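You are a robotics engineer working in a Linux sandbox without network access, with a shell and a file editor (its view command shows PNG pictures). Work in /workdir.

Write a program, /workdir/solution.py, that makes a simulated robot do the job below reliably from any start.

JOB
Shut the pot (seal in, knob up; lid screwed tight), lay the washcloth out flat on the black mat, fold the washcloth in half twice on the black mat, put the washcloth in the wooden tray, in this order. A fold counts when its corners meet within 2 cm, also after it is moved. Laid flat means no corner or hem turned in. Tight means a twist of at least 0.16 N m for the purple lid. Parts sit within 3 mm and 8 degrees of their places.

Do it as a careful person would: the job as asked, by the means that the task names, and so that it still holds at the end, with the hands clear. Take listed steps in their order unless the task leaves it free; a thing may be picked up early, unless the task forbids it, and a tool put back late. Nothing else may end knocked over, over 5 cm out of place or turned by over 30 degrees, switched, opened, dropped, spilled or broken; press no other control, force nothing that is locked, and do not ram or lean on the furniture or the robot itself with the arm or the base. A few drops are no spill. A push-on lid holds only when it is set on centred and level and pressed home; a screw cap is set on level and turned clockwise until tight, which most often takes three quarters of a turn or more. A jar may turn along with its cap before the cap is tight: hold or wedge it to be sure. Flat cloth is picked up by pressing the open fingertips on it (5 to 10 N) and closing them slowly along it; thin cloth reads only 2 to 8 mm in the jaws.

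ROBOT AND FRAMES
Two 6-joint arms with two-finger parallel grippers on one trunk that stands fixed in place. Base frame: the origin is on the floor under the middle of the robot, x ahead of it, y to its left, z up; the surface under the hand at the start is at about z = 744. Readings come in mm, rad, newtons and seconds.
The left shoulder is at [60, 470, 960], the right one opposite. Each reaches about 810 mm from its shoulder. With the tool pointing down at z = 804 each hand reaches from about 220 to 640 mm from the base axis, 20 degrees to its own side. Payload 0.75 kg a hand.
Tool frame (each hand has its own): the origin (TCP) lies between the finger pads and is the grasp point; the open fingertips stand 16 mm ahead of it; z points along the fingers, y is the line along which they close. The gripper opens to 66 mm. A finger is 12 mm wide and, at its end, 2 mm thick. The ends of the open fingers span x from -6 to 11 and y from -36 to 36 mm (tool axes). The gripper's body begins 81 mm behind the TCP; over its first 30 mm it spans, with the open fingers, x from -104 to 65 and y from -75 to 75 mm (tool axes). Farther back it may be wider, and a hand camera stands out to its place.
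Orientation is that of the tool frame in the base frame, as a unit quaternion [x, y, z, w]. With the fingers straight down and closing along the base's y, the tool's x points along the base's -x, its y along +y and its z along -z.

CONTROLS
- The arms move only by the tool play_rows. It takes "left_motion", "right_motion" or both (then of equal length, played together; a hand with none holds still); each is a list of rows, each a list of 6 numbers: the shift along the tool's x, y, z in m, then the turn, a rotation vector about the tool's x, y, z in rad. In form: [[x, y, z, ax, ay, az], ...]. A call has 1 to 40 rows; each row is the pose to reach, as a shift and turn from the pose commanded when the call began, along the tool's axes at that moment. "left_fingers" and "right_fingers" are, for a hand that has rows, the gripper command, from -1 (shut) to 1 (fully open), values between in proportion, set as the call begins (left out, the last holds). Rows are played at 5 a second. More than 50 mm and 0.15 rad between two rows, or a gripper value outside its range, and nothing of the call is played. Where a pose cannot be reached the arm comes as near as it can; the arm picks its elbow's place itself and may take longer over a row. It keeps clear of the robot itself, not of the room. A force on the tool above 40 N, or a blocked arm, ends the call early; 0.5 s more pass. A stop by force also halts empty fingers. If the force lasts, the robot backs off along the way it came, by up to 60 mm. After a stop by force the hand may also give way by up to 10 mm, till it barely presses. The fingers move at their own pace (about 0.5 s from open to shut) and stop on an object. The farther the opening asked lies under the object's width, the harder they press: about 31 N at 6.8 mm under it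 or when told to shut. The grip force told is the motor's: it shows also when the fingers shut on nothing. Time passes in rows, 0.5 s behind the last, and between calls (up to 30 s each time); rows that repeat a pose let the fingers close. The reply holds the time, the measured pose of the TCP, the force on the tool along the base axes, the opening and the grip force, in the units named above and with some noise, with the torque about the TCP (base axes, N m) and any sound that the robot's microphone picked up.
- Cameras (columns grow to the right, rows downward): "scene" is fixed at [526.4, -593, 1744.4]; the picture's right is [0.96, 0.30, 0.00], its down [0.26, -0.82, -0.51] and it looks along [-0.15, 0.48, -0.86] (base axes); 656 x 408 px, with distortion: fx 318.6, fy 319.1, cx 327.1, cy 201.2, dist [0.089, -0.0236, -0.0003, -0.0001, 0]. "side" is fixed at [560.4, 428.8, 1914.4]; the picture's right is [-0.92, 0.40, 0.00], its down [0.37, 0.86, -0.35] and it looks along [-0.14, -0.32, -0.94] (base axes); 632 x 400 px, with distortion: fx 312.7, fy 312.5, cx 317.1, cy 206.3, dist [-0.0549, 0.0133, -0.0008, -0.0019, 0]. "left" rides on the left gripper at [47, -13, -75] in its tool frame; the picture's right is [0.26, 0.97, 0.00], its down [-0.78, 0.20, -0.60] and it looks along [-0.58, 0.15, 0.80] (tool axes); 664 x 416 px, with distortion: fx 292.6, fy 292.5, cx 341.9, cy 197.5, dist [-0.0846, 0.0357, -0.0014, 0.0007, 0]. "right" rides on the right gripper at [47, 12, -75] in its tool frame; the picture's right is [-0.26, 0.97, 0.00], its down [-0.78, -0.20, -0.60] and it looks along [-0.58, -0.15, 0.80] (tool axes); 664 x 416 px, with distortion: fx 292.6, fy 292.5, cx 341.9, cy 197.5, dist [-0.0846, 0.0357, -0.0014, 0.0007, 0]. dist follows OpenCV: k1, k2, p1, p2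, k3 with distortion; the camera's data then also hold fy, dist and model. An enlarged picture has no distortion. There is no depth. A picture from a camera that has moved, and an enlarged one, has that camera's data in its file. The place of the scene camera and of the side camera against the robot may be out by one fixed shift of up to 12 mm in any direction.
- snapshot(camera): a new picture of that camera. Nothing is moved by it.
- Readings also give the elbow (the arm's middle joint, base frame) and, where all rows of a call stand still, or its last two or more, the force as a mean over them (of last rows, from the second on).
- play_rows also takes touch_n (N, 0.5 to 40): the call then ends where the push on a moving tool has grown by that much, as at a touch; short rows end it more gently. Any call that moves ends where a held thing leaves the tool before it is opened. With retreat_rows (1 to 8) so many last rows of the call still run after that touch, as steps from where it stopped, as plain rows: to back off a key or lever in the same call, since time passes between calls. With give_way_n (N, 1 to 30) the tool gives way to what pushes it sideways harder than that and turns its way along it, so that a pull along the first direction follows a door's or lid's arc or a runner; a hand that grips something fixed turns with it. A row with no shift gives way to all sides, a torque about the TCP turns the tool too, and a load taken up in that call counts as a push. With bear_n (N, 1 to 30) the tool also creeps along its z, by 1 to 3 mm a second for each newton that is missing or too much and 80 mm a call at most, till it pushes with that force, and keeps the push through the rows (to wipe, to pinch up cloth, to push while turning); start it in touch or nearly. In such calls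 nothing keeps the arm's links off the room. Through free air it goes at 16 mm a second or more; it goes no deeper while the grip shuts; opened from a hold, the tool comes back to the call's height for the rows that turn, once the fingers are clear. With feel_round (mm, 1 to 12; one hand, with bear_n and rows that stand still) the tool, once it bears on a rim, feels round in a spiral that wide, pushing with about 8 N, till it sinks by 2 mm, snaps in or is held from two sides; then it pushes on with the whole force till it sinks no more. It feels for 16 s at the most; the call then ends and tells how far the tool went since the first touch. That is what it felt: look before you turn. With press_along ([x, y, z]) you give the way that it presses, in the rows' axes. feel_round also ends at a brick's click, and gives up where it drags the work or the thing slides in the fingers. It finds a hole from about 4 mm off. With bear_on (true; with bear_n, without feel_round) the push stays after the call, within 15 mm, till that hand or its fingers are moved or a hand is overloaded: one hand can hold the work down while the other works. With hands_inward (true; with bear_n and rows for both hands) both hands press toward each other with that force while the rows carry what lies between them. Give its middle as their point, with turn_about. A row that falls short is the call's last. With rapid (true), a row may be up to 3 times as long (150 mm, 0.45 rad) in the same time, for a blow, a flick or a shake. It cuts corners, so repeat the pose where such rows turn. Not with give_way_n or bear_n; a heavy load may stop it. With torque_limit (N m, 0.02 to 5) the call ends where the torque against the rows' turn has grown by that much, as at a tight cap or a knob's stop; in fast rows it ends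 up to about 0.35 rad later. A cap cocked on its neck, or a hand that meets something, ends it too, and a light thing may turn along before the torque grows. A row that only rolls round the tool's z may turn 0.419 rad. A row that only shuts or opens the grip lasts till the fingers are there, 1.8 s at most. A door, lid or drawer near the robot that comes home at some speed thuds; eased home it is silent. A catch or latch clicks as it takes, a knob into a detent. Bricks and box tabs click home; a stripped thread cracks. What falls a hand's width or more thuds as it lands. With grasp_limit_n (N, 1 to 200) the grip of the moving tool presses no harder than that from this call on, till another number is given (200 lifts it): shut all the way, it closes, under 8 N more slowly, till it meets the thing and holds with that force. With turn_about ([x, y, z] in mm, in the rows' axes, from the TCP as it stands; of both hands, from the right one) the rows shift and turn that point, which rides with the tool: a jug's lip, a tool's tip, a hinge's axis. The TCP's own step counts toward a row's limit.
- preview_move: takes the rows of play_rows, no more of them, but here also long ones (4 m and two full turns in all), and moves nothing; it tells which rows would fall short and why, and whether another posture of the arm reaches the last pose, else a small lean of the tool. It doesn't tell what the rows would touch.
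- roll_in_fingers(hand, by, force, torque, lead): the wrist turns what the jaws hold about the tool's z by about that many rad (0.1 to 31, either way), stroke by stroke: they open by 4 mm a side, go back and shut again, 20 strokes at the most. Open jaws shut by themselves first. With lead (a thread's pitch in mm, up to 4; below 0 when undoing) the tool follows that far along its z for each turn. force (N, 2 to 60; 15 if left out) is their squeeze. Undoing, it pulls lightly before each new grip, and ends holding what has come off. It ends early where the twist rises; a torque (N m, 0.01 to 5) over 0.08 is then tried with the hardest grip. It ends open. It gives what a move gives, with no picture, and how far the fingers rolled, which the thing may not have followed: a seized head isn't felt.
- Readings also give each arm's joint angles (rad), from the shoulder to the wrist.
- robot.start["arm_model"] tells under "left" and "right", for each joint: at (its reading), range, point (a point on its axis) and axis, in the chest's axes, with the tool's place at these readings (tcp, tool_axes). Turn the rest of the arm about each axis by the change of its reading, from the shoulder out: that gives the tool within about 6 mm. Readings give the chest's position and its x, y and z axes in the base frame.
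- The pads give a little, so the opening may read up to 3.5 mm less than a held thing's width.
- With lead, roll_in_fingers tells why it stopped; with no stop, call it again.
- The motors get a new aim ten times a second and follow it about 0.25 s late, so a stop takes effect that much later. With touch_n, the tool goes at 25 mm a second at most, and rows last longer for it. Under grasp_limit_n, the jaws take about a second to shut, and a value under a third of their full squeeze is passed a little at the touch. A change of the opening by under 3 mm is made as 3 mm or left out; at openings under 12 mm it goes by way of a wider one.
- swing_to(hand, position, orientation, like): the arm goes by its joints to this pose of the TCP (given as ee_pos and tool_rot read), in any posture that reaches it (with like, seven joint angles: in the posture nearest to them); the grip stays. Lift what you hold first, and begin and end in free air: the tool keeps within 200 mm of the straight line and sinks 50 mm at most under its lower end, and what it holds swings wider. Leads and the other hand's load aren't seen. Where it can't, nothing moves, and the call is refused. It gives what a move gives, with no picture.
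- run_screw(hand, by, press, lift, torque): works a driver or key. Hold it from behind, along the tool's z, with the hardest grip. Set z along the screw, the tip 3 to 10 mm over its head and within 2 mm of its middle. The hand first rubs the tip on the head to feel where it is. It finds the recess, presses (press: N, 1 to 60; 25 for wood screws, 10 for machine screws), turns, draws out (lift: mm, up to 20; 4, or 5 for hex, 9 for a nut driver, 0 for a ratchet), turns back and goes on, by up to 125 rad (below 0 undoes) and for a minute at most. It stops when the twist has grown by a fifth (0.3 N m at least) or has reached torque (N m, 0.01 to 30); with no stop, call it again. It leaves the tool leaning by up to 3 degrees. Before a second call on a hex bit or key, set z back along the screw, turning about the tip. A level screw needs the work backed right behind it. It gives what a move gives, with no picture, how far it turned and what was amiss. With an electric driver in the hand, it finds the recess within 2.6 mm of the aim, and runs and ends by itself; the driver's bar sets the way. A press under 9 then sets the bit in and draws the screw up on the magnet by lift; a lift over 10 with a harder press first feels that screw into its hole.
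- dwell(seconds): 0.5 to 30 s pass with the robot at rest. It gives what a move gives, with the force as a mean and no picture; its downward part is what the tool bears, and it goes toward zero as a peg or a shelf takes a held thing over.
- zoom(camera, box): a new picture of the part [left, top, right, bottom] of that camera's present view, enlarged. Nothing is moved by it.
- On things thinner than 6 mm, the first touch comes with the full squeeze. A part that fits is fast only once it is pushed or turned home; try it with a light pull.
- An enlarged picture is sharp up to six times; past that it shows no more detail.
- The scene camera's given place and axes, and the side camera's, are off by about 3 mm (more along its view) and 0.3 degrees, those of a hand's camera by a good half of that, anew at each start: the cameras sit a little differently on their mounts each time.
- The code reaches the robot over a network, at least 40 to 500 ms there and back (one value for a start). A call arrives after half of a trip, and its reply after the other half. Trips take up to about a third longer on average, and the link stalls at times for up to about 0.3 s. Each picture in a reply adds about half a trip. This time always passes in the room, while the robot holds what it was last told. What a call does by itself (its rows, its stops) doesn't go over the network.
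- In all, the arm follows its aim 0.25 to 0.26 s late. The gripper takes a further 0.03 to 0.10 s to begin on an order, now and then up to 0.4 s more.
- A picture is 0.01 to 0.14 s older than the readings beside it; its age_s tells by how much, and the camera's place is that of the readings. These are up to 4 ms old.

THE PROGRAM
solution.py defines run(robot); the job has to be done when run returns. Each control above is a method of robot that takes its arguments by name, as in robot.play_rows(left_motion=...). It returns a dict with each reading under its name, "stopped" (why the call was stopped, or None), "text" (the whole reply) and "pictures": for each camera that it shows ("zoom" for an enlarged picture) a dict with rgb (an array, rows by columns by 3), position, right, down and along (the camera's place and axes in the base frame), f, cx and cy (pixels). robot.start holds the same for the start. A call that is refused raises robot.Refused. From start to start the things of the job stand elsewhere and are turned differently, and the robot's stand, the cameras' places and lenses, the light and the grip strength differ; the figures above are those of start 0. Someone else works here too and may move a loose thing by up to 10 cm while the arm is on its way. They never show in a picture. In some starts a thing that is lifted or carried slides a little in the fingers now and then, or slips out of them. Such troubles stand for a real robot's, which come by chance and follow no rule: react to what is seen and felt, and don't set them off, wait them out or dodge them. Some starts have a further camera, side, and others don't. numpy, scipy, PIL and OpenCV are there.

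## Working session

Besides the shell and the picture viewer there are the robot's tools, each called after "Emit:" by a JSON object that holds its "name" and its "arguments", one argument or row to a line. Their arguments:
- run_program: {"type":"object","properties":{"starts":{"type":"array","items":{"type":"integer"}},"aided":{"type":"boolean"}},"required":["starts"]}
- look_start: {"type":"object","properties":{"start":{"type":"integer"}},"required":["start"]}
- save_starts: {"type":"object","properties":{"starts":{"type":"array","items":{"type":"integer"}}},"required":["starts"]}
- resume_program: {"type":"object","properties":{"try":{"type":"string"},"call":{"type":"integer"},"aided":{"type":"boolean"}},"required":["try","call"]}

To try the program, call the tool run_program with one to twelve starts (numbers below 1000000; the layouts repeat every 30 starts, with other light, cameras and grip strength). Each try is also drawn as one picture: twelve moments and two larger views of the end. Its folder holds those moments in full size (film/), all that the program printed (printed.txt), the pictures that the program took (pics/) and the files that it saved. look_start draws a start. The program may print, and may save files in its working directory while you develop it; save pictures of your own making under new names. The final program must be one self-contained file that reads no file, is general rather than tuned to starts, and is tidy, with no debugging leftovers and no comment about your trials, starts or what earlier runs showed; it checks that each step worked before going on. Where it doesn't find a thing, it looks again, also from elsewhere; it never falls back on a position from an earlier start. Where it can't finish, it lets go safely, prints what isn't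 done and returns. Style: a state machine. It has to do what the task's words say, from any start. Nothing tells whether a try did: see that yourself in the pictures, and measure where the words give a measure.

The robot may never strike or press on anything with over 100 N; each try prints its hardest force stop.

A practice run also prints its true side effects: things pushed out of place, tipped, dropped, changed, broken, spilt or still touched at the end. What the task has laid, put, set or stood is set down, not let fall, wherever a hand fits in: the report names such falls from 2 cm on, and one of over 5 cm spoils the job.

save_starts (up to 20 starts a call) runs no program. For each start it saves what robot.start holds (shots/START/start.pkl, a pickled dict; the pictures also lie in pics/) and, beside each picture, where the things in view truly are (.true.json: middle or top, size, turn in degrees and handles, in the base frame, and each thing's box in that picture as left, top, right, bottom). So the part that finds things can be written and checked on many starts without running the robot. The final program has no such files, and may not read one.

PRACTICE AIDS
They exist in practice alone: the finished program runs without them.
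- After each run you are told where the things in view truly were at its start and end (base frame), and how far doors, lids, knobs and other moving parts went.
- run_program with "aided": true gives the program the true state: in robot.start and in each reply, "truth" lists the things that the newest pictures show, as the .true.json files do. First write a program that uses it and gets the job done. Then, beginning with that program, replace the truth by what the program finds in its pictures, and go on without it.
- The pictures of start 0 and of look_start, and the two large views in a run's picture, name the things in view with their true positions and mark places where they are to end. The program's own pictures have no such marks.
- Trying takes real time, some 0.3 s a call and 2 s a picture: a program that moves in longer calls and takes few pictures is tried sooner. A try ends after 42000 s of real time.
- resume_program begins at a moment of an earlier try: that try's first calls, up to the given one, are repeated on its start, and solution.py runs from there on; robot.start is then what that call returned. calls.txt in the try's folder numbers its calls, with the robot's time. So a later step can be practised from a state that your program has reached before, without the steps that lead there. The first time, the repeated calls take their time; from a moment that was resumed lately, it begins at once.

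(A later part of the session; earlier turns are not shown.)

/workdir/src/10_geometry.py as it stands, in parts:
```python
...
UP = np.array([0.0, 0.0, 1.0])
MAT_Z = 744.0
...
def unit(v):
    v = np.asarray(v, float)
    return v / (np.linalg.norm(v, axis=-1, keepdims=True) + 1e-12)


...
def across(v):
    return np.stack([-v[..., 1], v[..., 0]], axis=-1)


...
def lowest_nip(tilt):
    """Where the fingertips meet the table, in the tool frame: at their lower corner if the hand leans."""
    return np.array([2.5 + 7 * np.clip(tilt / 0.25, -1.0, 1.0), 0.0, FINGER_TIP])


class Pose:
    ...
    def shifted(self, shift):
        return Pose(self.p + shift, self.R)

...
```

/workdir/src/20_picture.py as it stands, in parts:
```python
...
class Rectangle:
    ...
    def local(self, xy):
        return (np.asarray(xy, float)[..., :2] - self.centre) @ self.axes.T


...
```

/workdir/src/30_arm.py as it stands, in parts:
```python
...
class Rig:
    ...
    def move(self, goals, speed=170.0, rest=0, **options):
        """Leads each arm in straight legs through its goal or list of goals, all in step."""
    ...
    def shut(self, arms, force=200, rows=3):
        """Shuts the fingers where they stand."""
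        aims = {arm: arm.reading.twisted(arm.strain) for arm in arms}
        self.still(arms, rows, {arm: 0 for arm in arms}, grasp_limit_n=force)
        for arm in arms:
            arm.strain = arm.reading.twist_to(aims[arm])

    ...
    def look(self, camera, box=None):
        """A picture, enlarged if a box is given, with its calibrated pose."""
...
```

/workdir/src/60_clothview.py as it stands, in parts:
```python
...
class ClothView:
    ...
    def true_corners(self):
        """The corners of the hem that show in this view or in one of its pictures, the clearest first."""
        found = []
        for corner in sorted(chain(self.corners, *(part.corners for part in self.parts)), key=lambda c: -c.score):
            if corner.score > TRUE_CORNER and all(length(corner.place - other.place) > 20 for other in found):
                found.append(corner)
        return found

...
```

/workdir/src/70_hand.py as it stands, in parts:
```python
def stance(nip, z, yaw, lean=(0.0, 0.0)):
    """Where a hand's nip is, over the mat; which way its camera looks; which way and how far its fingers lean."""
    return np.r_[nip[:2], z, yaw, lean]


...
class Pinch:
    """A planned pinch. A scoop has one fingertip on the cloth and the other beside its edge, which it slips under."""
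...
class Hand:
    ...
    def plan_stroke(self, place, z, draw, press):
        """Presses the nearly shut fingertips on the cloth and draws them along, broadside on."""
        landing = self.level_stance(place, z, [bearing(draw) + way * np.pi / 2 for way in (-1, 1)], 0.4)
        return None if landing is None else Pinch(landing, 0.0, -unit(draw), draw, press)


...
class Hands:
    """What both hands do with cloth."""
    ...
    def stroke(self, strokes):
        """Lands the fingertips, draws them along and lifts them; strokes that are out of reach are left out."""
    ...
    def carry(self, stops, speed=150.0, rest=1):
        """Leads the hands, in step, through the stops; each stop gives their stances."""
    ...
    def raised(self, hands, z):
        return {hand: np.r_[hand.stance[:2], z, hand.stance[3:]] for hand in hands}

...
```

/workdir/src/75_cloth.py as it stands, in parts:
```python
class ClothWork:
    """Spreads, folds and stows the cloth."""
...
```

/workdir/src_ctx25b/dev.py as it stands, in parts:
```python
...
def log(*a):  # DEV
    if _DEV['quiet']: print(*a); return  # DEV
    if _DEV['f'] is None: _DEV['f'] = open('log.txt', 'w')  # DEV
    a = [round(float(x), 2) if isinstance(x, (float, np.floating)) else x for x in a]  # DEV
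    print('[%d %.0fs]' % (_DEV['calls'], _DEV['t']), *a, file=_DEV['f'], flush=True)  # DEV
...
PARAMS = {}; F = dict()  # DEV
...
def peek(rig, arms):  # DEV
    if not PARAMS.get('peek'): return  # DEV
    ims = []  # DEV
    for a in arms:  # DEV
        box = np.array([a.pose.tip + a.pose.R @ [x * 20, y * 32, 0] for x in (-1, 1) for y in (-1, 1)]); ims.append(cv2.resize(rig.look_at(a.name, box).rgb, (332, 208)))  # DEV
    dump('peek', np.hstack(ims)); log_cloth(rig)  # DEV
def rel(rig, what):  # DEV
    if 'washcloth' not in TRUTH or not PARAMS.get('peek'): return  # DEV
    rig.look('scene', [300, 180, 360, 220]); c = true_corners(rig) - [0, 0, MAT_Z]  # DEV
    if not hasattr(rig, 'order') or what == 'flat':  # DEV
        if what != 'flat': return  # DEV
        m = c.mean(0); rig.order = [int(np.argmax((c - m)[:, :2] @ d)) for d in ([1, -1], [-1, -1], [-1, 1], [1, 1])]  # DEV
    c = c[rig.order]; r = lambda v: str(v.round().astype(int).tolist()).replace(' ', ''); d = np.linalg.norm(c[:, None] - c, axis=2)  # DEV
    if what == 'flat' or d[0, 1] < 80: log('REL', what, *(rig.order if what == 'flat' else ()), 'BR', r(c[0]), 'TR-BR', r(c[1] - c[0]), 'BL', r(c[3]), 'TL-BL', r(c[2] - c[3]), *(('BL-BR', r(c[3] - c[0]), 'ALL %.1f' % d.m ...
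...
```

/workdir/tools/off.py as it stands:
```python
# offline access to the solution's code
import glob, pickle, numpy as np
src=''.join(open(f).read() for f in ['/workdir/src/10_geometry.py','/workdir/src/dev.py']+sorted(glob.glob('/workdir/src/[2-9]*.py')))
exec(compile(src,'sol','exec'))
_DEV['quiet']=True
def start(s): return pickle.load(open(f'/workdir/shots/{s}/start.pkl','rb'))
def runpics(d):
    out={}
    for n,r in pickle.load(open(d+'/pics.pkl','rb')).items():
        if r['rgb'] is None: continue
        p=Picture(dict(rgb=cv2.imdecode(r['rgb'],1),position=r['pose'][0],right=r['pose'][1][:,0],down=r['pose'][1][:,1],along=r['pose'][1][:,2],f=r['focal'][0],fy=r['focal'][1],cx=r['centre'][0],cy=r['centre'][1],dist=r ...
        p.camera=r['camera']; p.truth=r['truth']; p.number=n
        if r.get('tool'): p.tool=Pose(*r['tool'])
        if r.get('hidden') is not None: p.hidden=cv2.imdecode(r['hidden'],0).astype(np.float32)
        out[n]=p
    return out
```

```bash
cd /workdir && cat > exp/a1.py <<'EOF'
P = PARAMS.get
def slip_under(self, hand, holder, end, width):
    arm, roll, wide, entry, last = hand.arm, P('roll', 0.55), P('wide', 52.0), 55.0, width - P('last', 25)
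    def under(along, depth=12.0, z=2.0, opening=wide):
        return stance(end.place([along, -depth - opening / 2 * np.cos(roll)]),
                      z + (opening / 2 + 2) * np.sin(roll), end.yaw, -roll * end.axes[1])
    def show(what):
        self.rig.look('scene', [300, 180, 360, 220]); c = (true_corners(self.rig) - [0, 0, MAT_Z])[self.rig.order]
        f = lambda p: np.r_[end.local(p[:2]) - [width, 0], p[2]].round()
        pose = arm.pose; tips = [pose.p + pose.R @ (hand.nip + [0, s * arm.opening / 2, 0]) - MAT_Z * UP for s in (-1, 1)]
        log('EX', what, 'B', f(c[3]), 'T', f(c[2]), 'lowtip', f(min(tips, key=lambda t: t[2])))
    show('scooped')
    hand.nip = lowest_nip(0.0)
    self.carry([{holder: stance(holder.stance, 62, holder.stance[3], [0.3, 0.75] @ end.axes)}], 80)
    show('lifted')
    holder.stance = self.raised([holder], P('hz', 20))[holder]
    way_in = [hand.pose(at) for at in (under(last, -60, 55), under(entry + 10, -35, 12), under(entry, -8))]
    d0, d1, d2 = P('depths', (12, 12, 12))
    to_corner = {arm: hand.pose(under(last, d1)), holder.arm: holder.pose(holder.stance)}
    self.rig.move({arm: way_in}, speed=120, rest=1, openings={arm: wide})
    self.rig.move({arm: hand.pose(under(entry, d0))}, speed=40, rest=1)
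    show('entered')
    self.rig.move(to_corner, speed=50, rest=1)
    show('ploughed'); peek(self.rig, [arm])
    for opening, d, z in ((wide * 2 / 3, (d1 + d2) / 2, P('zs', (2, 2))[0]), (wide / 3, d2, P('zs', (2, 2))[1])):
        hand.stance = under(last, d, z, opening=opening)
        self.rig.move({arm: hand.pose(hand.stance)}, openings={arm: opening}, rest=1)
        show('o%.0f' % opening)
    self.rig.shut([arm], self.GRIP)
    show('shut')
    hand.pinch = Pinch(hand.stance, wide, -end.axes[1])
    log("  shut", arm.name, arm.opening, "off", hand.place - MAT_Z * UP - hand.stance[:3])
    peek(self.rig, [arm])
Hands.slip_under = slip_under
def stagger(self):
    sheet, hand = self.sheet, self.right
    along = unit(sheet.far_right.place - sheet.far_left.place)
    place = sheet.far_left.place + P('sat', 90) * along - 25 * across(along)
    self.hands.stroke({hand: hand.plan_stroke(place, 3.0, P('stag', 14) * along, 3.0)})
    self.rig.move({hand.arm: hand.arm.pose.shifted(np.array([-60, -140, 40]))})
    rel(self.rig, "staggered")
ClothWork.stagger = stagger
EOF
./mk 'peek=1,keep=0,halt_at=("stow","find_cloth"),halt_trouble=("fold_twice",),queue=1' exp/a1.py
echo "['227', {}, {}, {}]" > queue.txt
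```

```text
(no output)
```

Emit:
{"name": "resume_program", "arguments": {
  "try": "224_start156",
  "call": 258,
  "aided": true
}}

```text
start 156: the program ran to its end; ended at 560 s after 58 calls; force stops 0; side effects: none; picture: runs/227_start156/film.png
truly, at the start (base frame, mm): body butter pot middle [339.0, 287.0, 766.0], turned 37.0 degrees; white seal middle [325.0, 370.0, 746.0], turned 32.0 degrees; purple lid middle [331.0, 462.0, 750.0], turned 60.0 degrees; washcloth middle [572.0, 396.0, 761.0], its own corners [[605.0, 395.0, 743.0], [622.0, 312.0, 747.0], [533.0, 378.0, 741.0], [511.0, 536.0, 752.0]], 26% lying open; black mat top [490.0, 0.0, 744.0], turned -90.0 degrees; cloth tray top [465.0, -400.0, 746.0], turned -85.0 degrees
truly, at the end (base frame, mm): body butter pot middle [331.0, 290.0, 766.0], turned 27.0 degrees; white seal middle [331.0, 290.0, 792.0], turned 10.0 degrees; purple lid middle [331.0, 290.0, 793.0], turned -56.0 degrees; washcloth middle [408.0, -4.0, 749.0], its own corners [[458.0, 80.0, 747.0], [462.0, 81.0, 748.0], [465.0, 74.0, 745.0], [447.0, 84.0, 747.0]], 26% lying open; black mat top [490.0, 0.0, 744.0], turned -90.0 degrees; cloth tray top [465.0, -400.0, 746.0], turned -85.0 degrees
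```

```bash
cd /workdir; grep -E "EX|REL|shut|TAIL" runs/227_start156/log.txt | cut -c1-200; ls runs/227_start156
```

```text
[259 483s] REL start BR [468,-199,9] TR-BR [-5,-2,-8] BL [464,98,2] TL-BL [-4,-3,-1]
[265 495s] REL staggered BR [468,-198,9] TR-BR [-5,-3,-8] BL [472,81,1] TL-BL [-12,14,2]
[273 511s]   shut right 2.2 moved [6.1 4.5 4.3] roll 4.84 [ -6.3 -10.   12.1]
[275 511s] EX scooped B [-2. -7.  2.] T [-7. -2.  2.] lowtip [-13.  72.  86.]
[277 513s] EX lifted B [-11.   6.   2.] T [-15.   8.   1.] lowtip [-13.  72.  86.]
[280 518s] EX entered B [-11.   6.   2.] T [-15.   8.   1.] lowtip [-88. -13.   3.]
[282 521s] EX ploughed B [-12.  -2.  25.] T [-13.  -2.  22.] lowtip [-32. -17.   3.]
[285 523s] EX o35 B [-10.   1.  20.] T [-12.   1.  18.] lowtip [-19.  -9.   3.]
[287 525s] EX o17 B [-15.  -4.  29.] T [-18.  -4.  26.] lowtip [-24. -13.   3.]
[289 526s] EX shut B [-14.  -5.  29.] T [-17.  -5.  26.] lowtip [-25. -18.   6.]
[289 526s]   shut left 2.4 off [ 0.1  0.5 -1. ]
[291 526s] REL pinched BR [466,-188,10] TR-BR [-3,-3,-9] BL [453,92,29] TL-BL [-3,0,-3]
[293 532s] REL hang BR [462,136,39] TR-BR [-14,13,-8] BL [415,159,327] TL-BL [-1,0,-4]
[297 540s] REL tail BR [457,75,1] TR-BR [-13,6,8] BL [473,-20,132] TL-BL [-2,0,-4]
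[298 540s] TAIL off plan [-2.4  7.7] turn [-3.2  3.7] notch [-13.8  11.5] at [449.2  76.9]
[302 542s] TAIL off plan [-0.1 -0.5] turn [-3.1  4.7] notch [-14.2  10.9] at [449.2  76.4]
[304 546s] REL placed BR [457,75,1] TR-BR [-13,6,8] BL [449,72,46] TL-BL [-2,-1,-4] BL-BR [-8,-3,45] ALL 45.8 xy 14.3
[314 557s] REL fold2 BR [457,75,1] TR-BR [-18,10,2] BL [454,82,4] TL-BL [-4,-1,-1] BL-BR [-3,7,3] ALL 20.7 xy 20.6
calls.txt
d267_view.jpg
d270_view.jpg
d274_peek.jpg
d283_peek.jpg
d290_peek.jpg
d294_hang.jpg
d298_view.jpg
d301_own.jpg
d302_view.jpg
d313_view.jpg
film
film.png
lags.pkl
log.txt
pics
pics.pkl
printed.txt
solution.py
```

```bash
cd /workdir && echo "['228', dict(stag=18), dict(stag=21), dict(stag=24), dict(depths=(20,20,10)), dict(depths=(12,12,6)), dict(stag=21,sat=50)]" > queue.txt
cat > tools/a1.sh <<'EOF'
for d in $(ls -d runs/* | awk -F/ -v a=$1 'substr($2,1,3)>=a'); do f=$d/log.txt; [ -f $f ] || continue
echo $d $(grep VAR $f | cut -d' ' -f5-)
echo "   " stag $(grep "REL staggered" $f | head -1 | grep -o 'TL-BL.*') $(grep -E "EX (scooped|lifted|ploughed|shut)" $f | cut -d' ' -f4- | sed 's/lowtip.*//; s/\.//g; s/  */ /g; s/\[ /[/g')
echo "   " tail $(grep "REL tail" $f | head -1| grep -o 'TR-BR [^ ]*') $(grep -o "notch.*at" $f | tail -1) $(grep "REL fold2" $f | head -1 | cut -d' ' -f7-) $(grep TROUBLE $f | cut -d' ' -f4-)
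done
EOF
```

```text
(no output)
```

Emit:
{"name": "resume_program", "arguments": {
  "try": "224_start156",
  "call": 258,
  "aided": true
}}

```text
start 156: the program ran to its end; ended at 560 s after 58 calls; force stops 0; side effects: none; picture: runs/228_start156/film.png
truly, at the start (base frame, mm): body butter pot middle [339.0, 287.0, 766.0], turned 37.0 degrees; white seal middle [325.0, 370.0, 746.0], turned 32.0 degrees; purple lid middle [331.0, 462.0, 750.0], turned 60.0 degrees; washcloth middle [572.0, 396.0, 761.0], its own corners [[605.0, 395.0, 743.0], [622.0, 312.0, 747.0], [533.0, 378.0, 741.0], [511.0, 536.0, 752.0]], 26% lying open; black mat top [490.0, 0.0, 744.0], turned -90.0 degrees; cloth tray top [465.0, -400.0, 746.0], turned -85.0 degrees
truly, at the end (base frame, mm): body butter pot middle [331.0, 290.0, 766.0], turned 27.0 degrees; purple lid middle [331.0, 290.0, 793.0], turned -56.0 degrees; washcloth middle [413.0, -3.0, 749.0], its own corners [[459.0, 83.0, 749.0], [464.0, 84.0, 749.0], [473.0, 75.0, 745.0], [457.0, 84.0, 747.0]], 27% lying open; black mat top [490.0, 0.0, 744.0], turned -90.0 degrees; cloth tray top [465.0, -400.0, 746.0], turned -85.0 degrees
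```

Emit:
{"name": "resume_program", "arguments": {
  "try": "224_start156",
  "call": 258,
  "aided": true
}}

```text
start 156: the program ran to its end; ended at 560 s after 58 calls; force stops 0; side effects: none; picture: runs/229_start156/film.png
truly, at the start (base frame, mm): body butter pot middle [339.0, 287.0, 766.0], turned 37.0 degrees; white seal middle [325.0, 370.0, 746.0], turned 32.0 degrees; purple lid middle [331.0, 462.0, 750.0], turned 60.0 degrees; washcloth middle [572.0, 396.0, 761.0], its own corners [[605.0, 395.0, 743.0], [622.0, 312.0, 747.0], [533.0, 378.0, 741.0], [511.0, 536.0, 752.0]], 26% lying open; black mat top [490.0, 0.0, 744.0], turned -90.0 degrees; cloth tray top [465.0, -400.0, 746.0], turned -85.0 degrees
truly, at the end (base frame, mm): body butter pot middle [331.0, 290.0, 766.0], turned 27.0 degrees; purple lid middle [331.0, 290.0, 793.0], turned -56.0 degrees; washcloth middle [405.0, -1.0, 748.0], its own corners [[452.0, 87.0, 749.0], [460.0, 83.0, 749.0], [455.0, 82.0, 745.0], [452.0, 85.0, 747.0]], 27% lying open; black mat top [490.0, 0.0, 744.0], turned -90.0 degrees; cloth tray top [465.0, -400.0, 746.0], turned -85.0 degrees
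```

Emit:
{"name": "resume_program", "arguments": {
  "try": "224_start156",
  "call": 258,
  "aided": true
}}

```text
start 156: the program ran to its end; ended at 560 s after 59 calls; force stops 0; side effects: none; picture: runs/230_start156/film.png
truly, at the start (base frame, mm): body butter pot middle [339.0, 287.0, 766.0], turned 37.0 degrees; white seal middle [325.0, 370.0, 746.0], turned 32.0 degrees; purple lid middle [331.0, 462.0, 750.0], turned 60.0 degrees; washcloth middle [572.0, 396.0, 761.0], its own corners [[605.0, 395.0, 743.0], [622.0, 312.0, 747.0], [533.0, 378.0, 741.0], [511.0, 536.0, 752.0]], 26% lying open; black mat top [490.0, 0.0, 744.0], turned -90.0 degrees; cloth tray top [465.0, -400.0, 746.0], turned -85.0 degrees
truly, at the end (base frame, mm): body butter pot middle [331.0, 290.0, 766.0], turned 27.0 degrees; purple lid middle [331.0, 290.0, 793.0], turned -56.0 degrees; washcloth middle [421.0, -8.0, 749.0], its own corners [[459.0, 83.0, 750.0], [478.0, 74.0, 747.0], [477.0, 71.0, 745.0], [474.0, 75.0, 747.0]], 26% lying open; black mat top [490.0, 0.0, 744.0], turned -90.0 degrees; cloth tray top [465.0, -400.0, 746.0], turned -85.0 degrees
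fold_twice: the second fold is not neat
```

Emit:
{"name": "resume_program", "arguments": {
  "try": "224_start156",
  "call": 258,
  "aided": true
}}

```text
start 156: the program ran to its end; ended at 560 s after 58 calls; force stops 0; side effects: none; picture: runs/231_start156/film.png
truly, at the start (base frame, mm): body butter pot middle [339.0, 287.0, 766.0], turned 37.0 degrees; white seal middle [325.0, 370.0, 746.0], turned 32.0 degrees; purple lid middle [331.0, 462.0, 750.0], turned 60.0 degrees; washcloth middle [572.0, 396.0, 761.0], its own corners [[605.0, 395.0, 743.0], [622.0, 312.0, 747.0], [533.0, 378.0, 741.0], [511.0, 536.0, 752.0]], 26% lying open; black mat top [490.0, 0.0, 744.0], turned -90.0 degrees; cloth tray top [465.0, -400.0, 746.0], turned -85.0 degrees
truly, at the end (base frame, mm): body butter pot middle [331.0, 290.0, 766.0], turned 27.0 degrees; purple lid middle [331.0, 290.0, 793.0], turned -56.0 degrees; washcloth middle [408.0, 0.0, 748.0], its own corners [[459.0, 86.0, 748.0], [465.0, 84.0, 748.0], [462.0, 80.0, 745.0], [457.0, 83.0, 747.0]], 27% lying open; black mat top [490.0, 0.0, 744.0], turned -90.0 degrees; cloth tray top [465.0, -400.0, 746.0], turned -85.0 degrees
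```

Emit:
{"name": "resume_program", "arguments": {
  "try": "224_start156",
  "call": 258,
  "aided": true
}}

```text
start 156: the program ran to its end; ended at 560 s after 58 calls; force stops 0; side effects: none; picture: runs/232_start156/film.png
truly, at the start (base frame, mm): body butter pot middle [339.0, 287.0, 766.0], turned 37.0 degrees; white seal middle [325.0, 370.0, 746.0], turned 32.0 degrees; purple lid middle [331.0, 462.0, 750.0], turned 60.0 degrees; washcloth middle [572.0, 396.0, 761.0], its own corners [[605.0, 395.0, 743.0], [622.0, 312.0, 747.0], [533.0, 378.0, 741.0], [511.0, 536.0, 752.0]], 26% lying open; black mat top [490.0, 0.0, 744.0], turned -90.0 degrees; cloth tray top [465.0, -400.0, 746.0], turned -85.0 degrees
truly, at the end (base frame, mm): body butter pot middle [331.0, 290.0, 766.0], turned 27.0 degrees; purple lid middle [331.0, 290.0, 793.0], turned -56.0 degrees; washcloth middle [402.0, 3.0, 748.0], its own corners [[447.0, 93.0, 748.0], [453.0, 89.0, 748.0], [451.0, 86.0, 745.0], [446.0, 89.0, 747.0]], 27% lying open; black mat top [490.0, 0.0, 744.0], turned -90.0 degrees; cloth tray top [465.0, -400.0, 746.0], turned -85.0 degrees
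```

Emit:
{"name": "resume_program", "arguments": {
  "try": "224_start156",
  "call": 258,
  "aided": true
}}

```text
start 156: the program ran to its end; ended at 562 s after 58 calls; force stops 0; side effects: none; picture: runs/233_start156/film.png
truly, at the start (base frame, mm): body butter pot middle [339.0, 287.0, 766.0], turned 37.0 degrees; white seal middle [325.0, 370.0, 746.0], turned 32.0 degrees; purple lid middle [331.0, 462.0, 750.0], turned 60.0 degrees; washcloth middle [572.0, 396.0, 761.0], its own corners [[605.0, 395.0, 743.0], [622.0, 312.0, 747.0], [533.0, 378.0, 741.0], [511.0, 536.0, 752.0]], 26% lying open; black mat top [490.0, 0.0, 744.0], turned -90.0 degrees; cloth tray top [465.0, -400.0, 746.0], turned -85.0 degrees
truly, at the end (base frame, mm): body butter pot middle [331.0, 290.0, 766.0], turned 27.0 degrees; purple lid middle [331.0, 290.0, 793.0], turned -56.0 degrees; washcloth middle [409.0, 2.0, 748.0], its own corners [[458.0, 91.0, 748.0], [465.0, 87.0, 748.0], [460.0, 85.0, 745.0], [454.0, 88.0, 746.0]], 27% lying open; black mat top [490.0, 0.0, 744.0], turned -90.0 degrees; cloth tray top [465.0, -400.0, 746.0], turned -85.0 degrees
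```

```bash
cd /workdir; sh tools/a1.sh 227
```

```text
runs/227_start156 {}
    stag TL-BL [-12,14,2] scooped B [-2 -7 2] T [-7 -2 2] lifted B [-11 6 2] T [-15 8 1] ploughed B [-12 -2 25] T [-13 -2 22] shut B [-14 -5 29] T [-17 -5 26]
    tail TR-BR [-13,6,8] notch [-14.2 10.9] at TR-BR [-18,10,2] BL [454,82,4] TL-BL [-4,-1,-1] BL-BR [-3,7,3] ALL 20.7 xy 20.6
runs/228_start156 {'stag': 18}
    stag TL-BL [-12,15,2] scooped B [-2 -7 2] T [-8 -2 2] lifted B [-12 5 2] T [-15 8 1] ploughed B [-11 -2 24] T [-13 -2 22] shut B [-16 -6 30] T [-19 -6 27]
    tail TR-BR [-12,6,4] notch [-11.8 8.6] at TR-BR [-16,9,2] BL [456,85,5] TL-BL [-5,-1,0] BL-BR [-9,9,4] ALL 18.5 xy 18.4
runs/229_start156 {'stag': 21}
    stag TL-BL [-13,19,2] scooped B [1 -12 2] T [-6 -2 2] lifted B [-8 -2 2] T [-13 6 1] ploughed B [-7 -6 17] T [-9 -3 20] shut B [-9 -13 25] T [-14 -11 26]
    tail TR-BR [-3,2,6] notch [-1.3 1.4] at TR-BR [-3,3,2] BL [452,84,5] TL-BL [-8,4,0] BL-BR [5,1,4] ALL 8.9 xy 8.9
runs/230_start156 {'stag': 24}
    stag TL-BL [-16,23,2] scooped B [3 -13 1] T [-9 1 3] lifted B [-9 2 1] T [-22 16 2] ploughed B [-8 -4 22] T [-21 0 31] shut B [-10 -9 28] T [-27 -4 36]
    tail TR-BR [-1,0,5] notch [-1.3 1.4] at TR-BR [-3,4,2] BL [470,75,3] TL-BL [-19,9,3] BL-BR [1,3,2] ALL 22.2 xy 21.6 fold_twice the second fold is not neat
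runs/231_start156 {'depths': (20, 20, 10)}
    stag TL-BL [-11,14,2] scooped B [-1 -8 2] T [-6 -2 2] lifted B [-10 4 2] T [-14 7 1] ploughed B [-10 -6 30] T [-11 -6 28] shut B [-7 -4 25] T [-10 -3 25]
    tail TR-BR [-5,3,6] notch [-6.8 6.9] at TR-BR [-5,3,2] BL [457,85,4] TL-BL [-6,2,0] BL-BR [3,4,3] ALL 8.1 xy 8.1
runs/232_start156 {'depths': (12, 12, 6)}
    stag TL-BL [-10,15,2] scooped B [-0 -10 2] T [-5 -2 2] lifted B [-9 1 2] T [-13 7 1] ploughed B [-8 -3 19] T [-10 -2 20] shut B [-7 -6 23] T [-10 -5 24]
    tail TR-BR [-5,2,5] notch [-6.6 3.6] at TR-BR [-5,3,2] BL [445,90,4] TL-BL [-6,4,0] BL-BR [2,3,3] ALL 8.6 xy 8.1
runs/233_start156 {'stag': 21, 'sat': 50}
    stag TL-BL [-9,20,1] scooped B [3 -13 2] T [-2 -2 3] lifted B [-7 0 2] T [-11 7 1] ploughed B [-4 -3 18] T [-6 -2 19] shut B [-6 -9 26] T [-10 -8 27]
    tail TR-BR [-6,2,5] notch [-6.9 6.8] at TR-BR [-6,3,1] BL [457,88,4] TL-BL [-7,4,0] BL-BR [5,2,3] ALL 11.2 xy 11.0
```

```bash
cd /workdir; cat tools/fl.py tools/qdata.py tools/qlib.py | cut -c1-260; python3 tools/fl.py tray 220 221 224
```

```text
import glob,re,sys,numpy as np
np.set_printoptions(precision=0,suppress=True,linewidth=200)
num=lambda s: np.array([float(x) for x in s.split()])
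for r in sys.argv[2:]:
  for f in sorted(glob.glob('runs/%s_*/log.txt'%r)):
    L=open(f).read().split('\n'); cl=None; st=None
    for i,l in enumerate(L):
        m=re.search(r'STATE (\w+) (\d+)',l)
        if m: st=m.group(1)+m.group(2)
        m=re.search(r'cloth (\[\[.*\]\]) open ([\d.]+) top ([\d.]+)',l)
        if m: cl=(np.array(eval(m.group(1))),float(m.group(2)),float(m.group(3)))
        m=re.search(r'\[(\d+) .*sheet .* sides \[(.*?)\] fill ([\d.]+) gaps \[(.*?)\] share ([\d.]+) blunt \[(.*?)\]',l)
        if m and cl:
            nxt=next((x for x in L[i+1:] if ('STATE' in x and 'judge' not in x) or 'TROUBLE' in x or 'END' in x),'')
            c=cl[0]; d=np.linalg.norm(c[:,None]-c,axis=2)
            if sys.argv[1]=='flat' and st.startswith(('lay','groom')) and 'fold_once' in nxt:
                print(f[5:-8].replace('start',''),m.group(1),st,'share',m.group(5),'sides',num(m.group(2)),'blunt',num(m.group(6)).max(),'| open',cl[1],'top',cl[2],'true sides',np.linalg.norm((c-np.roll(c,1,0))[:,:2],axis=1),'z',c[:,2])
            if sys.argv[1]=='tray' and st.startswith('look_into_tray') or sys.argv[1]=='mat' and st.startswith('fold_twice'):
                s=next((x for x in L[i+1:i+9] if 'SLIP' in x),''); s=re.search(r'SLIP \[(.*?)\]',s)
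                print(f[5:-8].replace('start',''),m.group(1),'sides',num(m.group(2))-148,'fill',m.group(3),'gaps',num(m.group(4)),'slip %.0f'%np.linalg.norm(num(s.group(1))) if s else '','| ALL %.0f'%d.max(),'X' if 'TROUBLE' in nxt else '')
# collects the views of quartered cloths -> viz/q.pkl
exec(open("/workdir/tools/off.py").read())
import re,sys,os
out=pickle.load(open('/tmp/q.pkl','rb')) if os.path.exists('/tmp/q.pkl') else {}
for d in sorted(sum((glob.glob('/workdir/runs/%s*'%a) for a in sys.argv[1:]),[])):
    L=[l for l in open(d+'/log.txt') if 'CORNER' in l]
    if not L or not os.path.exists(d+'/pics.pkl'): continue
    P=pickle.load(open(d+'/pics.pkl','rb'))
    for l in L:
        ns=eval(re.search(r'CORNER (\[.*?\])',l)[1]); z=float(l.split()[-1]); k=len(ns)
        first=ns[0]-1-(k+1)
        views=[P[n] for n in range(first,first+k+1)]
        m=[x for x in open(d+'/log.txt') if x.startswith('[%d '%(ns[0]-1)) and 'REL' in x][0]
        g=lambda p:np.array(eval(re.search(' '+p+r' (\S+)',m)[1]),float)
        BR,BL=g('BR'),g('BL')
        out[d.split('/')[-1].replace('start','')+'@%d'%ns[0]]=dict(views=views,close=[P[n] for n in ns],tray=k==1,c=np.array([BR,BR+g('TR-BR'),BL+g('TL-BL'),BL]))
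pickle.dump(out,open('/tmp/q.pkl','wb')); print(len(out),sum(o['tray'] for o in out.values()))
exec(open("/workdir/tools/off.py").read())
log=lambda *a:None
def pic(r):
    p=Picture(dict(rgb=cv2.imdecode(r['rgb'],1),position=r['pose'][0],right=r['pose'][1][:,0],down=r['pose'][1][:,1],along=r['pose'][1][:,2],f=r['focal'][0],fy=r['focal'][1],cx=r['centre'][0],cy=r['centre'][1],dist=r['distortion']),r['table_colour'])
    p.camera=r['camera']; p.hidden=cv2.imdecode(r['hidden'],0).astype(np.float32); return p
Q=pickle.load(open('/tmp/q.pkl','rb'))
_DEV['nodump']=True
def sheet_of(q):
    c=q['c'][:,:2].mean(0); z=TRAY_FLOOR_Z+4 if q['tray'] else CLOTH_Z
    v=ClothView(Plan(c-70,150,1.0),[pic(r) for r in q['views']],z); return v,Sheet(v)
def spread(c): return np.linalg.norm(c[:,None]-c,axis=2).max()
220_120 350 sides [ 7. -3. -6. -2.] fill 1.007 gaps [4. 8. 0. 2.] slip 10 | ALL 18 
220_123 276 sides [ 2. -5. -2. -2.] fill 1.002 gaps [3. 4. 3. 3.] slip 7 | ALL 12 
220_124 236 sides [ 2. -0.  2. -3.] fill 0.987 gaps [3. 2. 2. 8.] slip 7 | ALL 11 
220_125 186 sides [ 7. -2. -4. 19.] fill 0.979 gaps [14.  2.  3.  6.] slip 28 | ALL 27 X
220_125 386 sides [ 6.  3. -3. -2.] fill 0.983 gaps [3. 9. 4. 2.] slip 9 | ALL 15 
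220_126 203 sides [  6.  -5.  -1. -12.] fill 1.011 gaps [0. 7. 2. 4.] slip 4 | ALL 12 
220_128 258 sides [ 3. -4. -1.  1.] fill 0.972 gaps [4. 2. 1. 6.] slip 3 | ALL 20 
220_129 199 sides [ 2. -4.  0. -3.] fill 0.988 gaps [2. 3. 4. 4.] slip 7 | ALL 10 
220_132 189 sides [-1. -3.  2.  2.] fill 0.985 gaps [2. 5. 2. 6.] slip 4 | ALL 15 
220_133 267 sides [ 1. -2. -4.  5.] fill 0.999 gaps [4. 1. 3. 2.] slip 7 | ALL 17 
220_134 268 sides [-3. -6. -2. -4.] fill 0.977 gaps [3. 3. 2. 2.] slip 9 | ALL 9 
220_135 186 sides [ 2. -2. -0.  2.] fill 0.980 gaps [4. 4. 2. 4.] slip 10 | ALL 11 
220_137 425 sides [ 2. -3.  0.  1.] fill 0.968 gaps [3. 6. 3. 4.] slip 7 | ALL 16 
221_140 297 sides [ 6. -2.  0.  0.] fill 0.965 gaps [3. 5. 4. 4.] slip 3 | ALL 17 
221_141 528 sides [ 2. -5. -1. -3.] fill 0.993 gaps [3. 1. 2. 3.] slip 10 | ALL 19 
221_142 464 sides [4. 1. 4. 4.] fill 0.983 gaps [5. 4. 4. 4.] slip 12 | ALL 19 
221_143 308 sides [16. -0. -6. -1.] fill 0.949 gaps [ 5. 15.  3.  1.] slip 6 | ALL 11 X
221_143 1066 sides [11. -2. -6. 18.] fill 0.960 gaps [14.  7.  3.  3.] slip 26 | ALL 33 X
221_143 1267 sides [-1. -5. -4.  0.] fill 0.982 gaps [4. 1. 3. 3.] slip 5 | ALL 18 
221_144 325 sides [ 4. -0. -1.  1.] fill 0.985 gaps [2. 6. 1. 3.] slip 3 | ALL 12 
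221_145 391 sides [  3. -11.   1.  -5.] fill 0.988 gaps [2. 5. 2. 4.] slip 9 | ALL 11 
221_146 335 sides [ 8. -5. -3. -0.] fill 0.980 gaps [2. 6. 2. 4.] slip 2 | ALL 13 
221_147 302 sides [ -6. -15. -15.  20.] fill 1.028 gaps [ 3. 10.  2. 10.] slip 38 | ALL 36 X
221_147 586 sides [  0. -10.  -7.  -9.] fill 1.005 gaps [2. 4. 3. 2.] slip 6 | ALL 13 
221_148 287 sides [  4.   2. -18.   9.] fill 0.991 gaps [13.  4.  5.  3.] slip 31 | ALL 33 X
221_148 484 sides [  0.  -2. -12.  10.] fill 1.017 gaps [10.  1.  2.  1.] slip 24 | ALL 26 X
221_148 737 sides [-2.  3.  2.  1.] fill 0.987 gaps [2. 3. 4. 1.] slip 7 | ALL 14 
221_149 286 sides [6. 1. 1. 1.] fill 0.974 gaps [2. 6. 2. 4.] slip 3 | ALL 12 
221_151 1027 sides [-2. -6.  0. -6.] fill 0.959 gaps [3. 2. 4. 5.] slip 8 | ALL 19 
221_152 640 sides [ 1.  1. -3.  2.] fill 0.987 gaps [4. 1. 3. 5.] slip 11 | ALL 18 
224_153 293 sides [ 9. -2. -6. -4.] fill 0.992 gaps [ 3. 11.  2.  1.] slip 6 | ALL 13 
224_154 531 sides [ 0.  0. -0. -1.] fill 0.983 gaps [7. 1. 4. 4.] slip 4 | ALL 14 
224_155 647 sides [ 5. -1. -3. -2.] fill 0.986 gaps [4. 8. 4. 3.] slip 7 | ALL 13 
224_156 336 sides [ 0. -1. -4. -0.] fill 0.976 gaps [8. 5. 3. 2.] slip 9 | ALL 21 
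224_157 819 sides [-4. -6. -3. -3.] fill 0.975 gaps [3. 1. 2. 4.] slip 3 | ALL 20 
224_158 375 sides [ 1. -2. -1.  0.] fill 1.000 gaps [5. 4. 4. 2.] slip 6 | ALL 11 
224_159 855 sides [ -3. -15.  -9.   3.] fill 1.005 gaps [6. 6. 2. 4.] slip 8 | ALL 32 
224_160 276 sides [ 0. -0. -6.  3.] fill 0.986 gaps [5. 3. 2. 3.] slip 6 | ALL 12 
224_162 409 sides [ 0.  2. -6.  2.] fill 0.993 gaps [7. 4. 4. 2.] slip 8 | ALL 21 
224_163 284 sides [2. 3. 1. 2.] fill 0.973 gaps [3. 3. 5. 6.] slip 5 | ALL 14 
224_164 315 sides [ 5. -3. -1. -1.] fill 0.970 gaps [6. 5. 3. 3.] slip 3 | ALL 10 
```

```bash
cd /workdir && sed -n 1,66p src/dev.py | cut -c1-220
```

```text
import pickle, time, io, traceback, gzip  # DEV
np.set_printoptions(precision=1, suppress=True, linewidth=220)  # DEV
_DEV = dict(calls=0, t=0.0, truth={}, f=None, quiet=False, t0=time.time())  # DEV
TRUTH = _DEV['truth']  # DEV
def log(*a):  # DEV
    if _DEV['quiet']: print(*a); return  # DEV
    if _DEV['f'] is None: _DEV['f'] = open('log.txt', 'w')  # DEV
    a = [round(float(x), 2) if isinstance(x, (float, np.floating)) else x for x in a]  # DEV
    print('[%d %.0fs]' % (_DEV['calls'], _DEV['t']), *a, file=_DEV['f'], flush=True)  # DEV
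def note_reply(control, args, r):  # DEV
    _DEV['reply'] = r; _DEV['calls'] += 1; _DEV['t'] = r.get('time', _DEV['t'])  # DEV
    for t in r.get('truth') or []: TRUTH[t['name']] = t  # DEV
    if r.get('stopped'): log('   stopped:', r['stopped'])  # DEV
    extra = {k: v for k, v in r.items() if not (k in ('stopped', 'text', 'time', 'truth', 'pictures', 'taken', 'arm_model', 'stops so far') or k.startswith(('left_', 'right_', 'chest')) or 'joints allow' in k or 'of its 
    if extra: log('   told:', extra)  # DEV
def note_picture(camera, p):  # DEV
    d = {k: v for k, v in vars(p).items() if k not in ('rgb', 'colour', 'hidden')}  # DEV
    d = {k: (v.p, v.R) if isinstance(v, Pose) else v for k, v in d.items()}  # DEV
    p.number = _DEV['calls']  # DEV
    _DEV.setdefault('pics', {})[_DEV['calls']] = dict(d, camera=camera, truth=dict(TRUTH), rgb=cv2.imencode('.jpg', p.rgb, [cv2.IMWRITE_JPEG_QUALITY, 93])[1] if _DEV.get('keep') else None, hidden=cv2.imencode('.png', (p.
def keep(name, value):  # DEV
    pickle.dump(value, open(name + '.pkl', 'wb'))  # DEV
def dump(name, rgb):  # DEV
    if not _DEV['quiet']: cv2.imwrite('d%03d_%s.jpg' % (_DEV['calls'], name), np.nan_to_num(rgb).astype(np.uint8)[..., ::-1])  # DEV
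def finish_dev():  # DEV
    keep('pics', _DEV.get('pics', {})); keep('lags', _DEV.get('lags', [])); log('real seconds', time.time() - _DEV['t0'])  # DEV
def checkpoint(name, thing):  # DEV
    import copyreg  # DEV
    class P(pickle.Pickler):  # DEV
        def persistent_id(self, o):  # DEV
            if o is _DEV.get('robot'): return 'robot'  # DEV
            if isinstance(o, type) and globals().get(o.__name__) is o and o.__module__ == Pose.__module__: return o.__name__  # DEV
    f = gzip.open('ck_%s.pkl' % name, 'wb', 1); P(f).dump((thing, _DEV['calls'], dict(TRUTH))); f.close(); log('checkpoint', name)  # DEV
def restore(path):  # DEV
    class U(pickle.Unpickler):  # DEV
        def persistent_load(self, i): return _DEV.get('robot') if i == 'robot' else globals()[i]  # DEV
    thing, _DEV['calls'], t = U(gzip.open(path, 'rb')).load(); TRUTH.update(t)  # DEV
    return thing  # DEV
def dump_view(v, pictures, seen, z):  # DEV
    plan = v.plan; ims = [np.nan_to_num(plan.draw(p, z, p.rgb.astype(np.float32))) * (0.4 + 0.6 * s[..., None]) for p, s in zip(pictures, seen)]  # DEV
    ims = [np.ascontiguousarray(i.astype(np.uint8)) for i in ims]  # DEV
    if v.found:  # DEV
        for im in ims:  # DEV
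            cv2.polylines(im, [plan.cell(v.outline).round().astype(np.int32)], True, (255, 0, 0), 1)  # DEV
            for c in v.corners + v.true_corners:  # DEV
                q = plan.cell(c.place).astype(int).tolist(); cv2.circle(im, q, 4, (0, 255, 0) if c.score > .45 else (255, 0, 255), 1)  # DEV
                cv2.putText(im, '%.1f' % c.score, (q[0] + 5, q[1]), 0, .35, (255, 255, 255))  # DEV
        x = plan.cell(v.outline); a = np.maximum(x.min(0).astype(int) - 30, 0); b = x.max(0).astype(int) + 30  # DEV
        ims = [i[a[1]:b[1], a[0]:b[0]] for i in ims]  # DEV
        log('view area %.2f' % (v.area / 90000), [(c.place.round().astype(int).tolist(), int(np.degrees(c.angle)), round(float(c.score), 1), c.hems) for c in v.true_corners])  # DEV
    v.image = np.hstack(ims); dump('view', v.image)  # DEV
def dump_round(part, picture, foot):  # DEV
    im = picture.rgb.copy()  # DEV
    for r, h in part.circles:  # DEV
        for q in picture.project(foot + r * part.RING + h * UP)[::2]: cv2.circle(im, tuple(q.round().astype(int).tolist()), 1, (0, 255, 0), -1)  # DEV
    _DEV['round'] = im; dump(part.name.replace(' ', '_'), im)  # DEV
def note_lag(arm, lag, end, path, bad):  # DEV
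    e = np.linalg.lstsq(arm.jacobian(arm.reading), arm.reading.twist_to(end), rcond=None)[0]  # DEV
    _DEV.setdefault('lags', []).append(dict(n=_DEV['calls'], arm=arm.name, old=arm.lag, new=lag, e=e, rows=len(path), rest=sum(p is path[-1] for p in path) - 1, bad=bool(bad) or bool(arm.strain.any()), p=arm.reading.p, q
PARAMS = {}; F = dict()  # DEV
def fail_once(what):  # DEV
    if what in PARAMS.get('fail_once', ()) and what not in _DEV: _DEV[what] = True; return True  # DEV
class Halt(Exception): pass  # DEV
def true_corners(rig): return np.array(TRUTH['washcloth']['own_corners']) + rig.off  # DEV
def note_mat(rig, mat): rig.off = np.r_[mat.centre - TRUTH['black mat']['top'][:2], 0] if 'black mat' in TRUTH else np.zeros(3); log('mat', mat.centre, np.degrees(mat.yaw), 'off', rig.off)  # DEV
def corner_error(rig, p):  # DEV
```

```bash
cd /workdir && cat tools/st5.py | cut -c1-250; python3 tools/st5.py 220 221 224 | cut -c1-230
```

```text
import glob,re,sys,numpy as np
np.set_printoptions(precision=0,suppress=True)
a=np.array([[np.cos(.25),np.sin(.25)],[-np.sin(.25),np.cos(.25)]])
def parse(l):
    v={k:np.array(eval(x)) for k,x in re.findall(r'(TR-BR|TL-BL|BL-BR) (\[[^]]*\])',l)}
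    m=re.search(r'ALL ([\d.]+)',l); v['ALL']=float(m.group(1)) if m else 99; return v
for r in sys.argv[1:]:
  for f in sorted(glob.glob('runs/%s_*/log.txt'%r)):
    cur=None
    for l in open(f):
        if 'REL placed' in l:
            if cur: print(cur)
            v=parse(l); cur=None
            if 'BL-BR' in v: cur='%s placed B %3.0f,%3.0f t %3.0f,%3.0f'%(f[5:-8].replace('start',''),*(a@v['BL-BR'][:2]),*(a@v['TR-BR'][:2]))
        elif cur and 'REL fold2' in l:
            v=parse(l)
            if 'BL-BR' in v: cur+=' | B %3.0f,%3.0f T %3.0f,%3.0f t %3.0f,%3.0f ALL %2.0f'%(*(a@v['BL-BR'][:2]),*(a@(v['BL-BR']+v['TL-BL'])[:2]),*(a@v['TR-BR'][:2]),v['ALL'])
        elif cur and 'shut right' in l: cur+=' o'+l.split()[4]
        elif cur and 'REL stowed' in l:
            v=parse(l); print(cur,'| B',v.get('BL-BR',[0,0])[:2],'ALL %2.0f'%v['ALL']); cur=None
        elif cur and 'TROUBLE' in l: print(cur,'X'); cur=None
220_120 placed B  -4, -3 t  -9, 14 | B  -1,  3 T   0,  4 t -11, 16 ALL 21 o3.8 | B [4 7] ALL 18
220_123 placed B  -4, -5 t  -7, 16 | B   3,  4 T   3,  1 t  -8, 18 ALL 20 o4.2 | B [-1  7] ALL 12
220_124 placed B -13, -3 t  -4,  5 | B  -3,  1 T  -5,  3 t  -4,  4 ALL  8 o4.1 | B [-4  8] ALL 11
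220_125 placed B  -3, -7 t  -6, 12 | B   5, -1 T   1, -3 t  -7, 15 ALL 21 o1.9 | B [ 8 -1] ALL 27
220_125 placed B  -0, -8 t -11,  9 | B   5, -4 T   2, -4 t -13, 11 ALL 24 o3.8 | B [4 5] ALL 15
220_126 placed B   3,-14 t  -4, -3 | B   8, -3 T   3,  8 t  -3, -1 ALL 13 o4.2 | B [3 8] ALL 12
220_128 placed B  -6,-12 t  -3, -0 | B   3, -4 T  -4,  3 t  -0,  3 ALL 13 o4.9 | B [-4 13] ALL 20
220_129 placed B   3,-16 t  -3, -1 | B   7, -7 T   2,  1 t  -0,  2 ALL 12 o3.6 | B [2 7] ALL 10
220_132 placed B  -4, -3 t  -9, 12 | B   0,  4 T  -2,  6 t -11, 16 ALL 20 o4.5 | B [-3 10] ALL 15
220_133 placed B  -7,  4 t  -3, 12 | B  -3, 12 T  -4, 12 t  -3, 12 ALL 14 o2.8 | B [-1 16] ALL 17
220_134 placed B   1, -8 t   1,  5 | B   5,  3 T   1,  7 t   2,  6 ALL  8 o4.4 | B [1 7] ALL  9
220_135 placed B   2, -7 t  -0,  3 | B   4,  3 T   2,  8 t   0,  4 ALL 11 o4.5 | B [4 6] ALL 11
220_137 placed B  -6, -7 t  -6,  5 | B  -1, -1 T  -4,  1 t  -9, 10 ALL 16 o3.8 | B [-1 11] ALL 16
221_140 placed B   7,-10 t   4,  4 | B  10,  0 T   7,  3 t   3,  4 ALL 13 o2.7 | B [ 9 13] ALL 17
221_141 placed B -11, -0 t   1,  7 | B  -7,  8 T  -8, 10 t   2,  7 ALL 18 o5.0 | B [-9 11] ALL 19
221_142 placed B  -9, -3 t  -2,  8 | B  -6,  8 T -13, 10 t  -3,  8 ALL 16 o5.6 | B [-5 13] ALL 19
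221_143 placed B   3,  0 t  -3,  9 | B   4,  8 T   4, 13 t  -3, 10 ALL 14 o7.3 | B [7 4] ALL 11
221_143 placed B  41,-37 t -15, 14 | B  45,-40 T  48,-41 t -15, 14 ALL 84 X
221_143 placed B   9, 10 t   8, 19 | B  12, 19 T  11, 21 t  10, 18 ALL 24 o2.1 | B [20 12] ALL 34
221_143 placed B  12,  3 t  16, 15 | B  15, 12 T   6, 17 t  15, 16 ALL 22 o4.9 | B [ 9 12] ALL 18
221_144 placed B   0,-15 t  -6,  6 | B   5, -4 T   4, -3 t  -5,  5 ALL 16 o4.1 | B [5 5] ALL 12
221_145 placed B   0, -3 t  -8,  8 | B   1,  4 T   1,  6 t  -9, 10 ALL 14 o4.3 | B [2 6] ALL 11
221_146 placed B   1, -0 t  -4,  2 | B   6,  5 T   2, 10 t  -1,  4 ALL 14 o4.2 | B [6 6] ALL 13
221_147 placed B  -6,  9 t  -2, 13 | B  -2, 12 T  -3, 15 t  -3, 16 ALL 17 o1.5 | B [ 9 -3] ALL 36
221_147 placed B  -3, -7 t -10, 12 | B   1, -3 T   2, -0 t  -8, 12 ALL 19 o4.4 | B [2 6] ALL 13
221_148 placed B  -6,-16 t -10, 10 | B   3, -9 T  -0, -8 t -10, 10 ALL 23 o1.8 | B [  6 -15] ALL 33
221_148 placed B  -1,-17 t  -7,  7 | B   1,-15 T   1,-12 t  -7,  7 ALL 25 o2.0 | B [-1 -9] ALL 26
221_148 placed B   3,-17 t  -2,  5 | B   5, -8 T   4, -5 t  -2,  5 ALL 17 o4.4 | B [-1  8] ALL 14
221_149 placed B   2,-13 t  -5,  2 | B   7, -3 T   1, -0 t  -2,  3 ALL 11 o4.6 | B [3 8] ALL 12
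221_151 placed B  -5,  1 t -11, 12 | B  -0,  7 T  -1,  9 t -13, 15 ALL 19 X
221_151 placed B  -6, -7 t  -7, -3 | B  -3,  1 T  -5,  3 t  -7,  4 ALL 13 o3.7 | B [-12   8] ALL 19
221_152 placed B  -3, 14 t  -4, 17 | B  -3, 16 T  -2, 20 t  -2, 16 ALL 20 o5.5 | B [-4 17] ALL 18
224_153 placed B   2, -8 t  -4,  3 | B   9, -2 T   4,  3 t  -4,  3 ALL 14 o4.3 | B [5 4] ALL 13
224_154 placed B  -3, -5 t  -4,  3 | B  -1,  4 T  -2,  8 t  -5,  4 ALL  8 o4.9 | B [-7 11] ALL 14
224_155 placed B  -1, -9 t  -7,  2 | B   6, -5 T   2, -1 t  -7,  2 ALL 16 o4.1 | B [6 8] ALL 13
224_156 placed B -14,  3 t  -9,  9 | B  -9, 10 T -13, 10 t -15, 14 ALL 21 o3.2 | B [-9 14] ALL 21
224_157 placed B   1,-15 t   1,  1 | B   4,-10 T  -1,  0 t  -0,  2 ALL 15 X
224_157 placed B  -9,-11 t  -4,  4 | B  -5, -6 T  -5,  4 t  -4,  4 ALL 23 o3.8 | B [-6  3] ALL 20
224_158 placed B  -4, -4 t  -5,  4 | B   0,  5 T  -2,  7 t  -5,  4 ALL  8 o4.5 | B [ 0 11] ALL 11
224_159 placed B   1, -8 t -13,  3 | B   5, -2 T   4,  1 t -13,  3 ALL 18 o2.0 o2.2 o2.8 | B [-8 14] ALL 32
224_160 placed B  -6,  6 t  -2,  7 | B  -2, 14 T  -1, 12 t  -2,  7 ALL 15 o5.8 | B [-1 11] ALL 12
224_162 placed B  -5,  1 t -11, 12 | B   0,  5 T   0,  4 t -13, 14 ALL 19 o4.2 | B [-6  6] ALL 21
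224_163 placed B -11,  6 t  -4,  9 | B  -3, 13 T  -5, 15 t  -4, 10 ALL 16 o4.0 | B [ 1 13] ALL 14
224_164 placed B   6,-11 t  -5,  5 | B   7,  1 T   2, 10 t  -5,  6 ALL 12 o4.5 | B [5 7] ALL 10
```

```bash
cd /workdir && ls runs/224_start156/pics | tail -12; ls runs/224_start156/pics | wc -l; grep -n -E "REL stowed|CORNER|SLIP" runs/224_start156/log.txt | tail -3; cat tools/off.py; du -sh runs; df -h . | tail -1; ls runs/224_start156 | tail -22
```

```text
381_zoom.json
381_zoom.png
382_zoom.json
382_zoom.png
383_zoom.json
383_zoom.png
384_zoom.json
384_zoom.png
385_scene.json
385_scene.png
387_right.json
387_right.png
230
295:[337 604s] REL stowed BR [537,-341,3] TR-BR [-15,14,2] BL [528,-327,8] TL-BL [-3,-2,-1] BL-BR [-9,14,5] ALL 20.6 xy 20.5
296:[338 604s] CORNER [338] [ 537.8 -331.2] 752.0
299:[342 608s] SLIP [-5.5  7.7] yaw 3.08
# offline access to the solution's code
import glob, pickle, numpy as np
src=''.join(open(f).read() for f in ['/workdir/src/10_geometry.py','/workdir/src/dev.py']+sorted(glob.glob('/workdir/src/[2-9]*.py')))
exec(compile(src,'sol','exec'))
_DEV['quiet']=True
def start(s): return pickle.load(open(f'/workdir/shots/{s}/start.pkl','rb'))
def runpics(d):
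    out={}
    for n,r in pickle.load(open(d+'/pics.pkl','rb')).items():
        if r['rgb'] is None: continue
        p=Picture(dict(rgb=cv2.imdecode(r['rgb'],1),position=r['pose'][0],right=r['pose'][1][:,0],down=r['pose'][1][:,1],along=r['pose'][1][:,2],f=r['focal'][0],fy=r['focal'][1],cx=r['centre'][0],cy=r['centre'][1],dist=r['distortion']),r['table_colour'])
        p.camera=r['camera']; p.truth=r['truth']; p.number=n
        if r.get('tool'): p.tool=Pose(*r['tool'])
        if r.get('hidden') is not None: p.hidden=cv2.imdecode(r['hidden'],0).astype(np.float32)
        out[n]=p
    return out
24G	runs
/dev/vda        252G   26G   56G  32% /
d256_view.jpg
d267_view.jpg
d270_view.jpg
d274_peek.jpg
d282_peek.jpg
d286_hang.jpg
d290_view.jpg
d293_own.jpg
d294_view.jpg
d305_view.jpg
d317_view.jpg
d321_peek.jpg
d336_view.jpg
d339_view.jpg
film
film.png
lags.pkl
log.txt
pics
pics.pkl
printed.txt
solution.py
```

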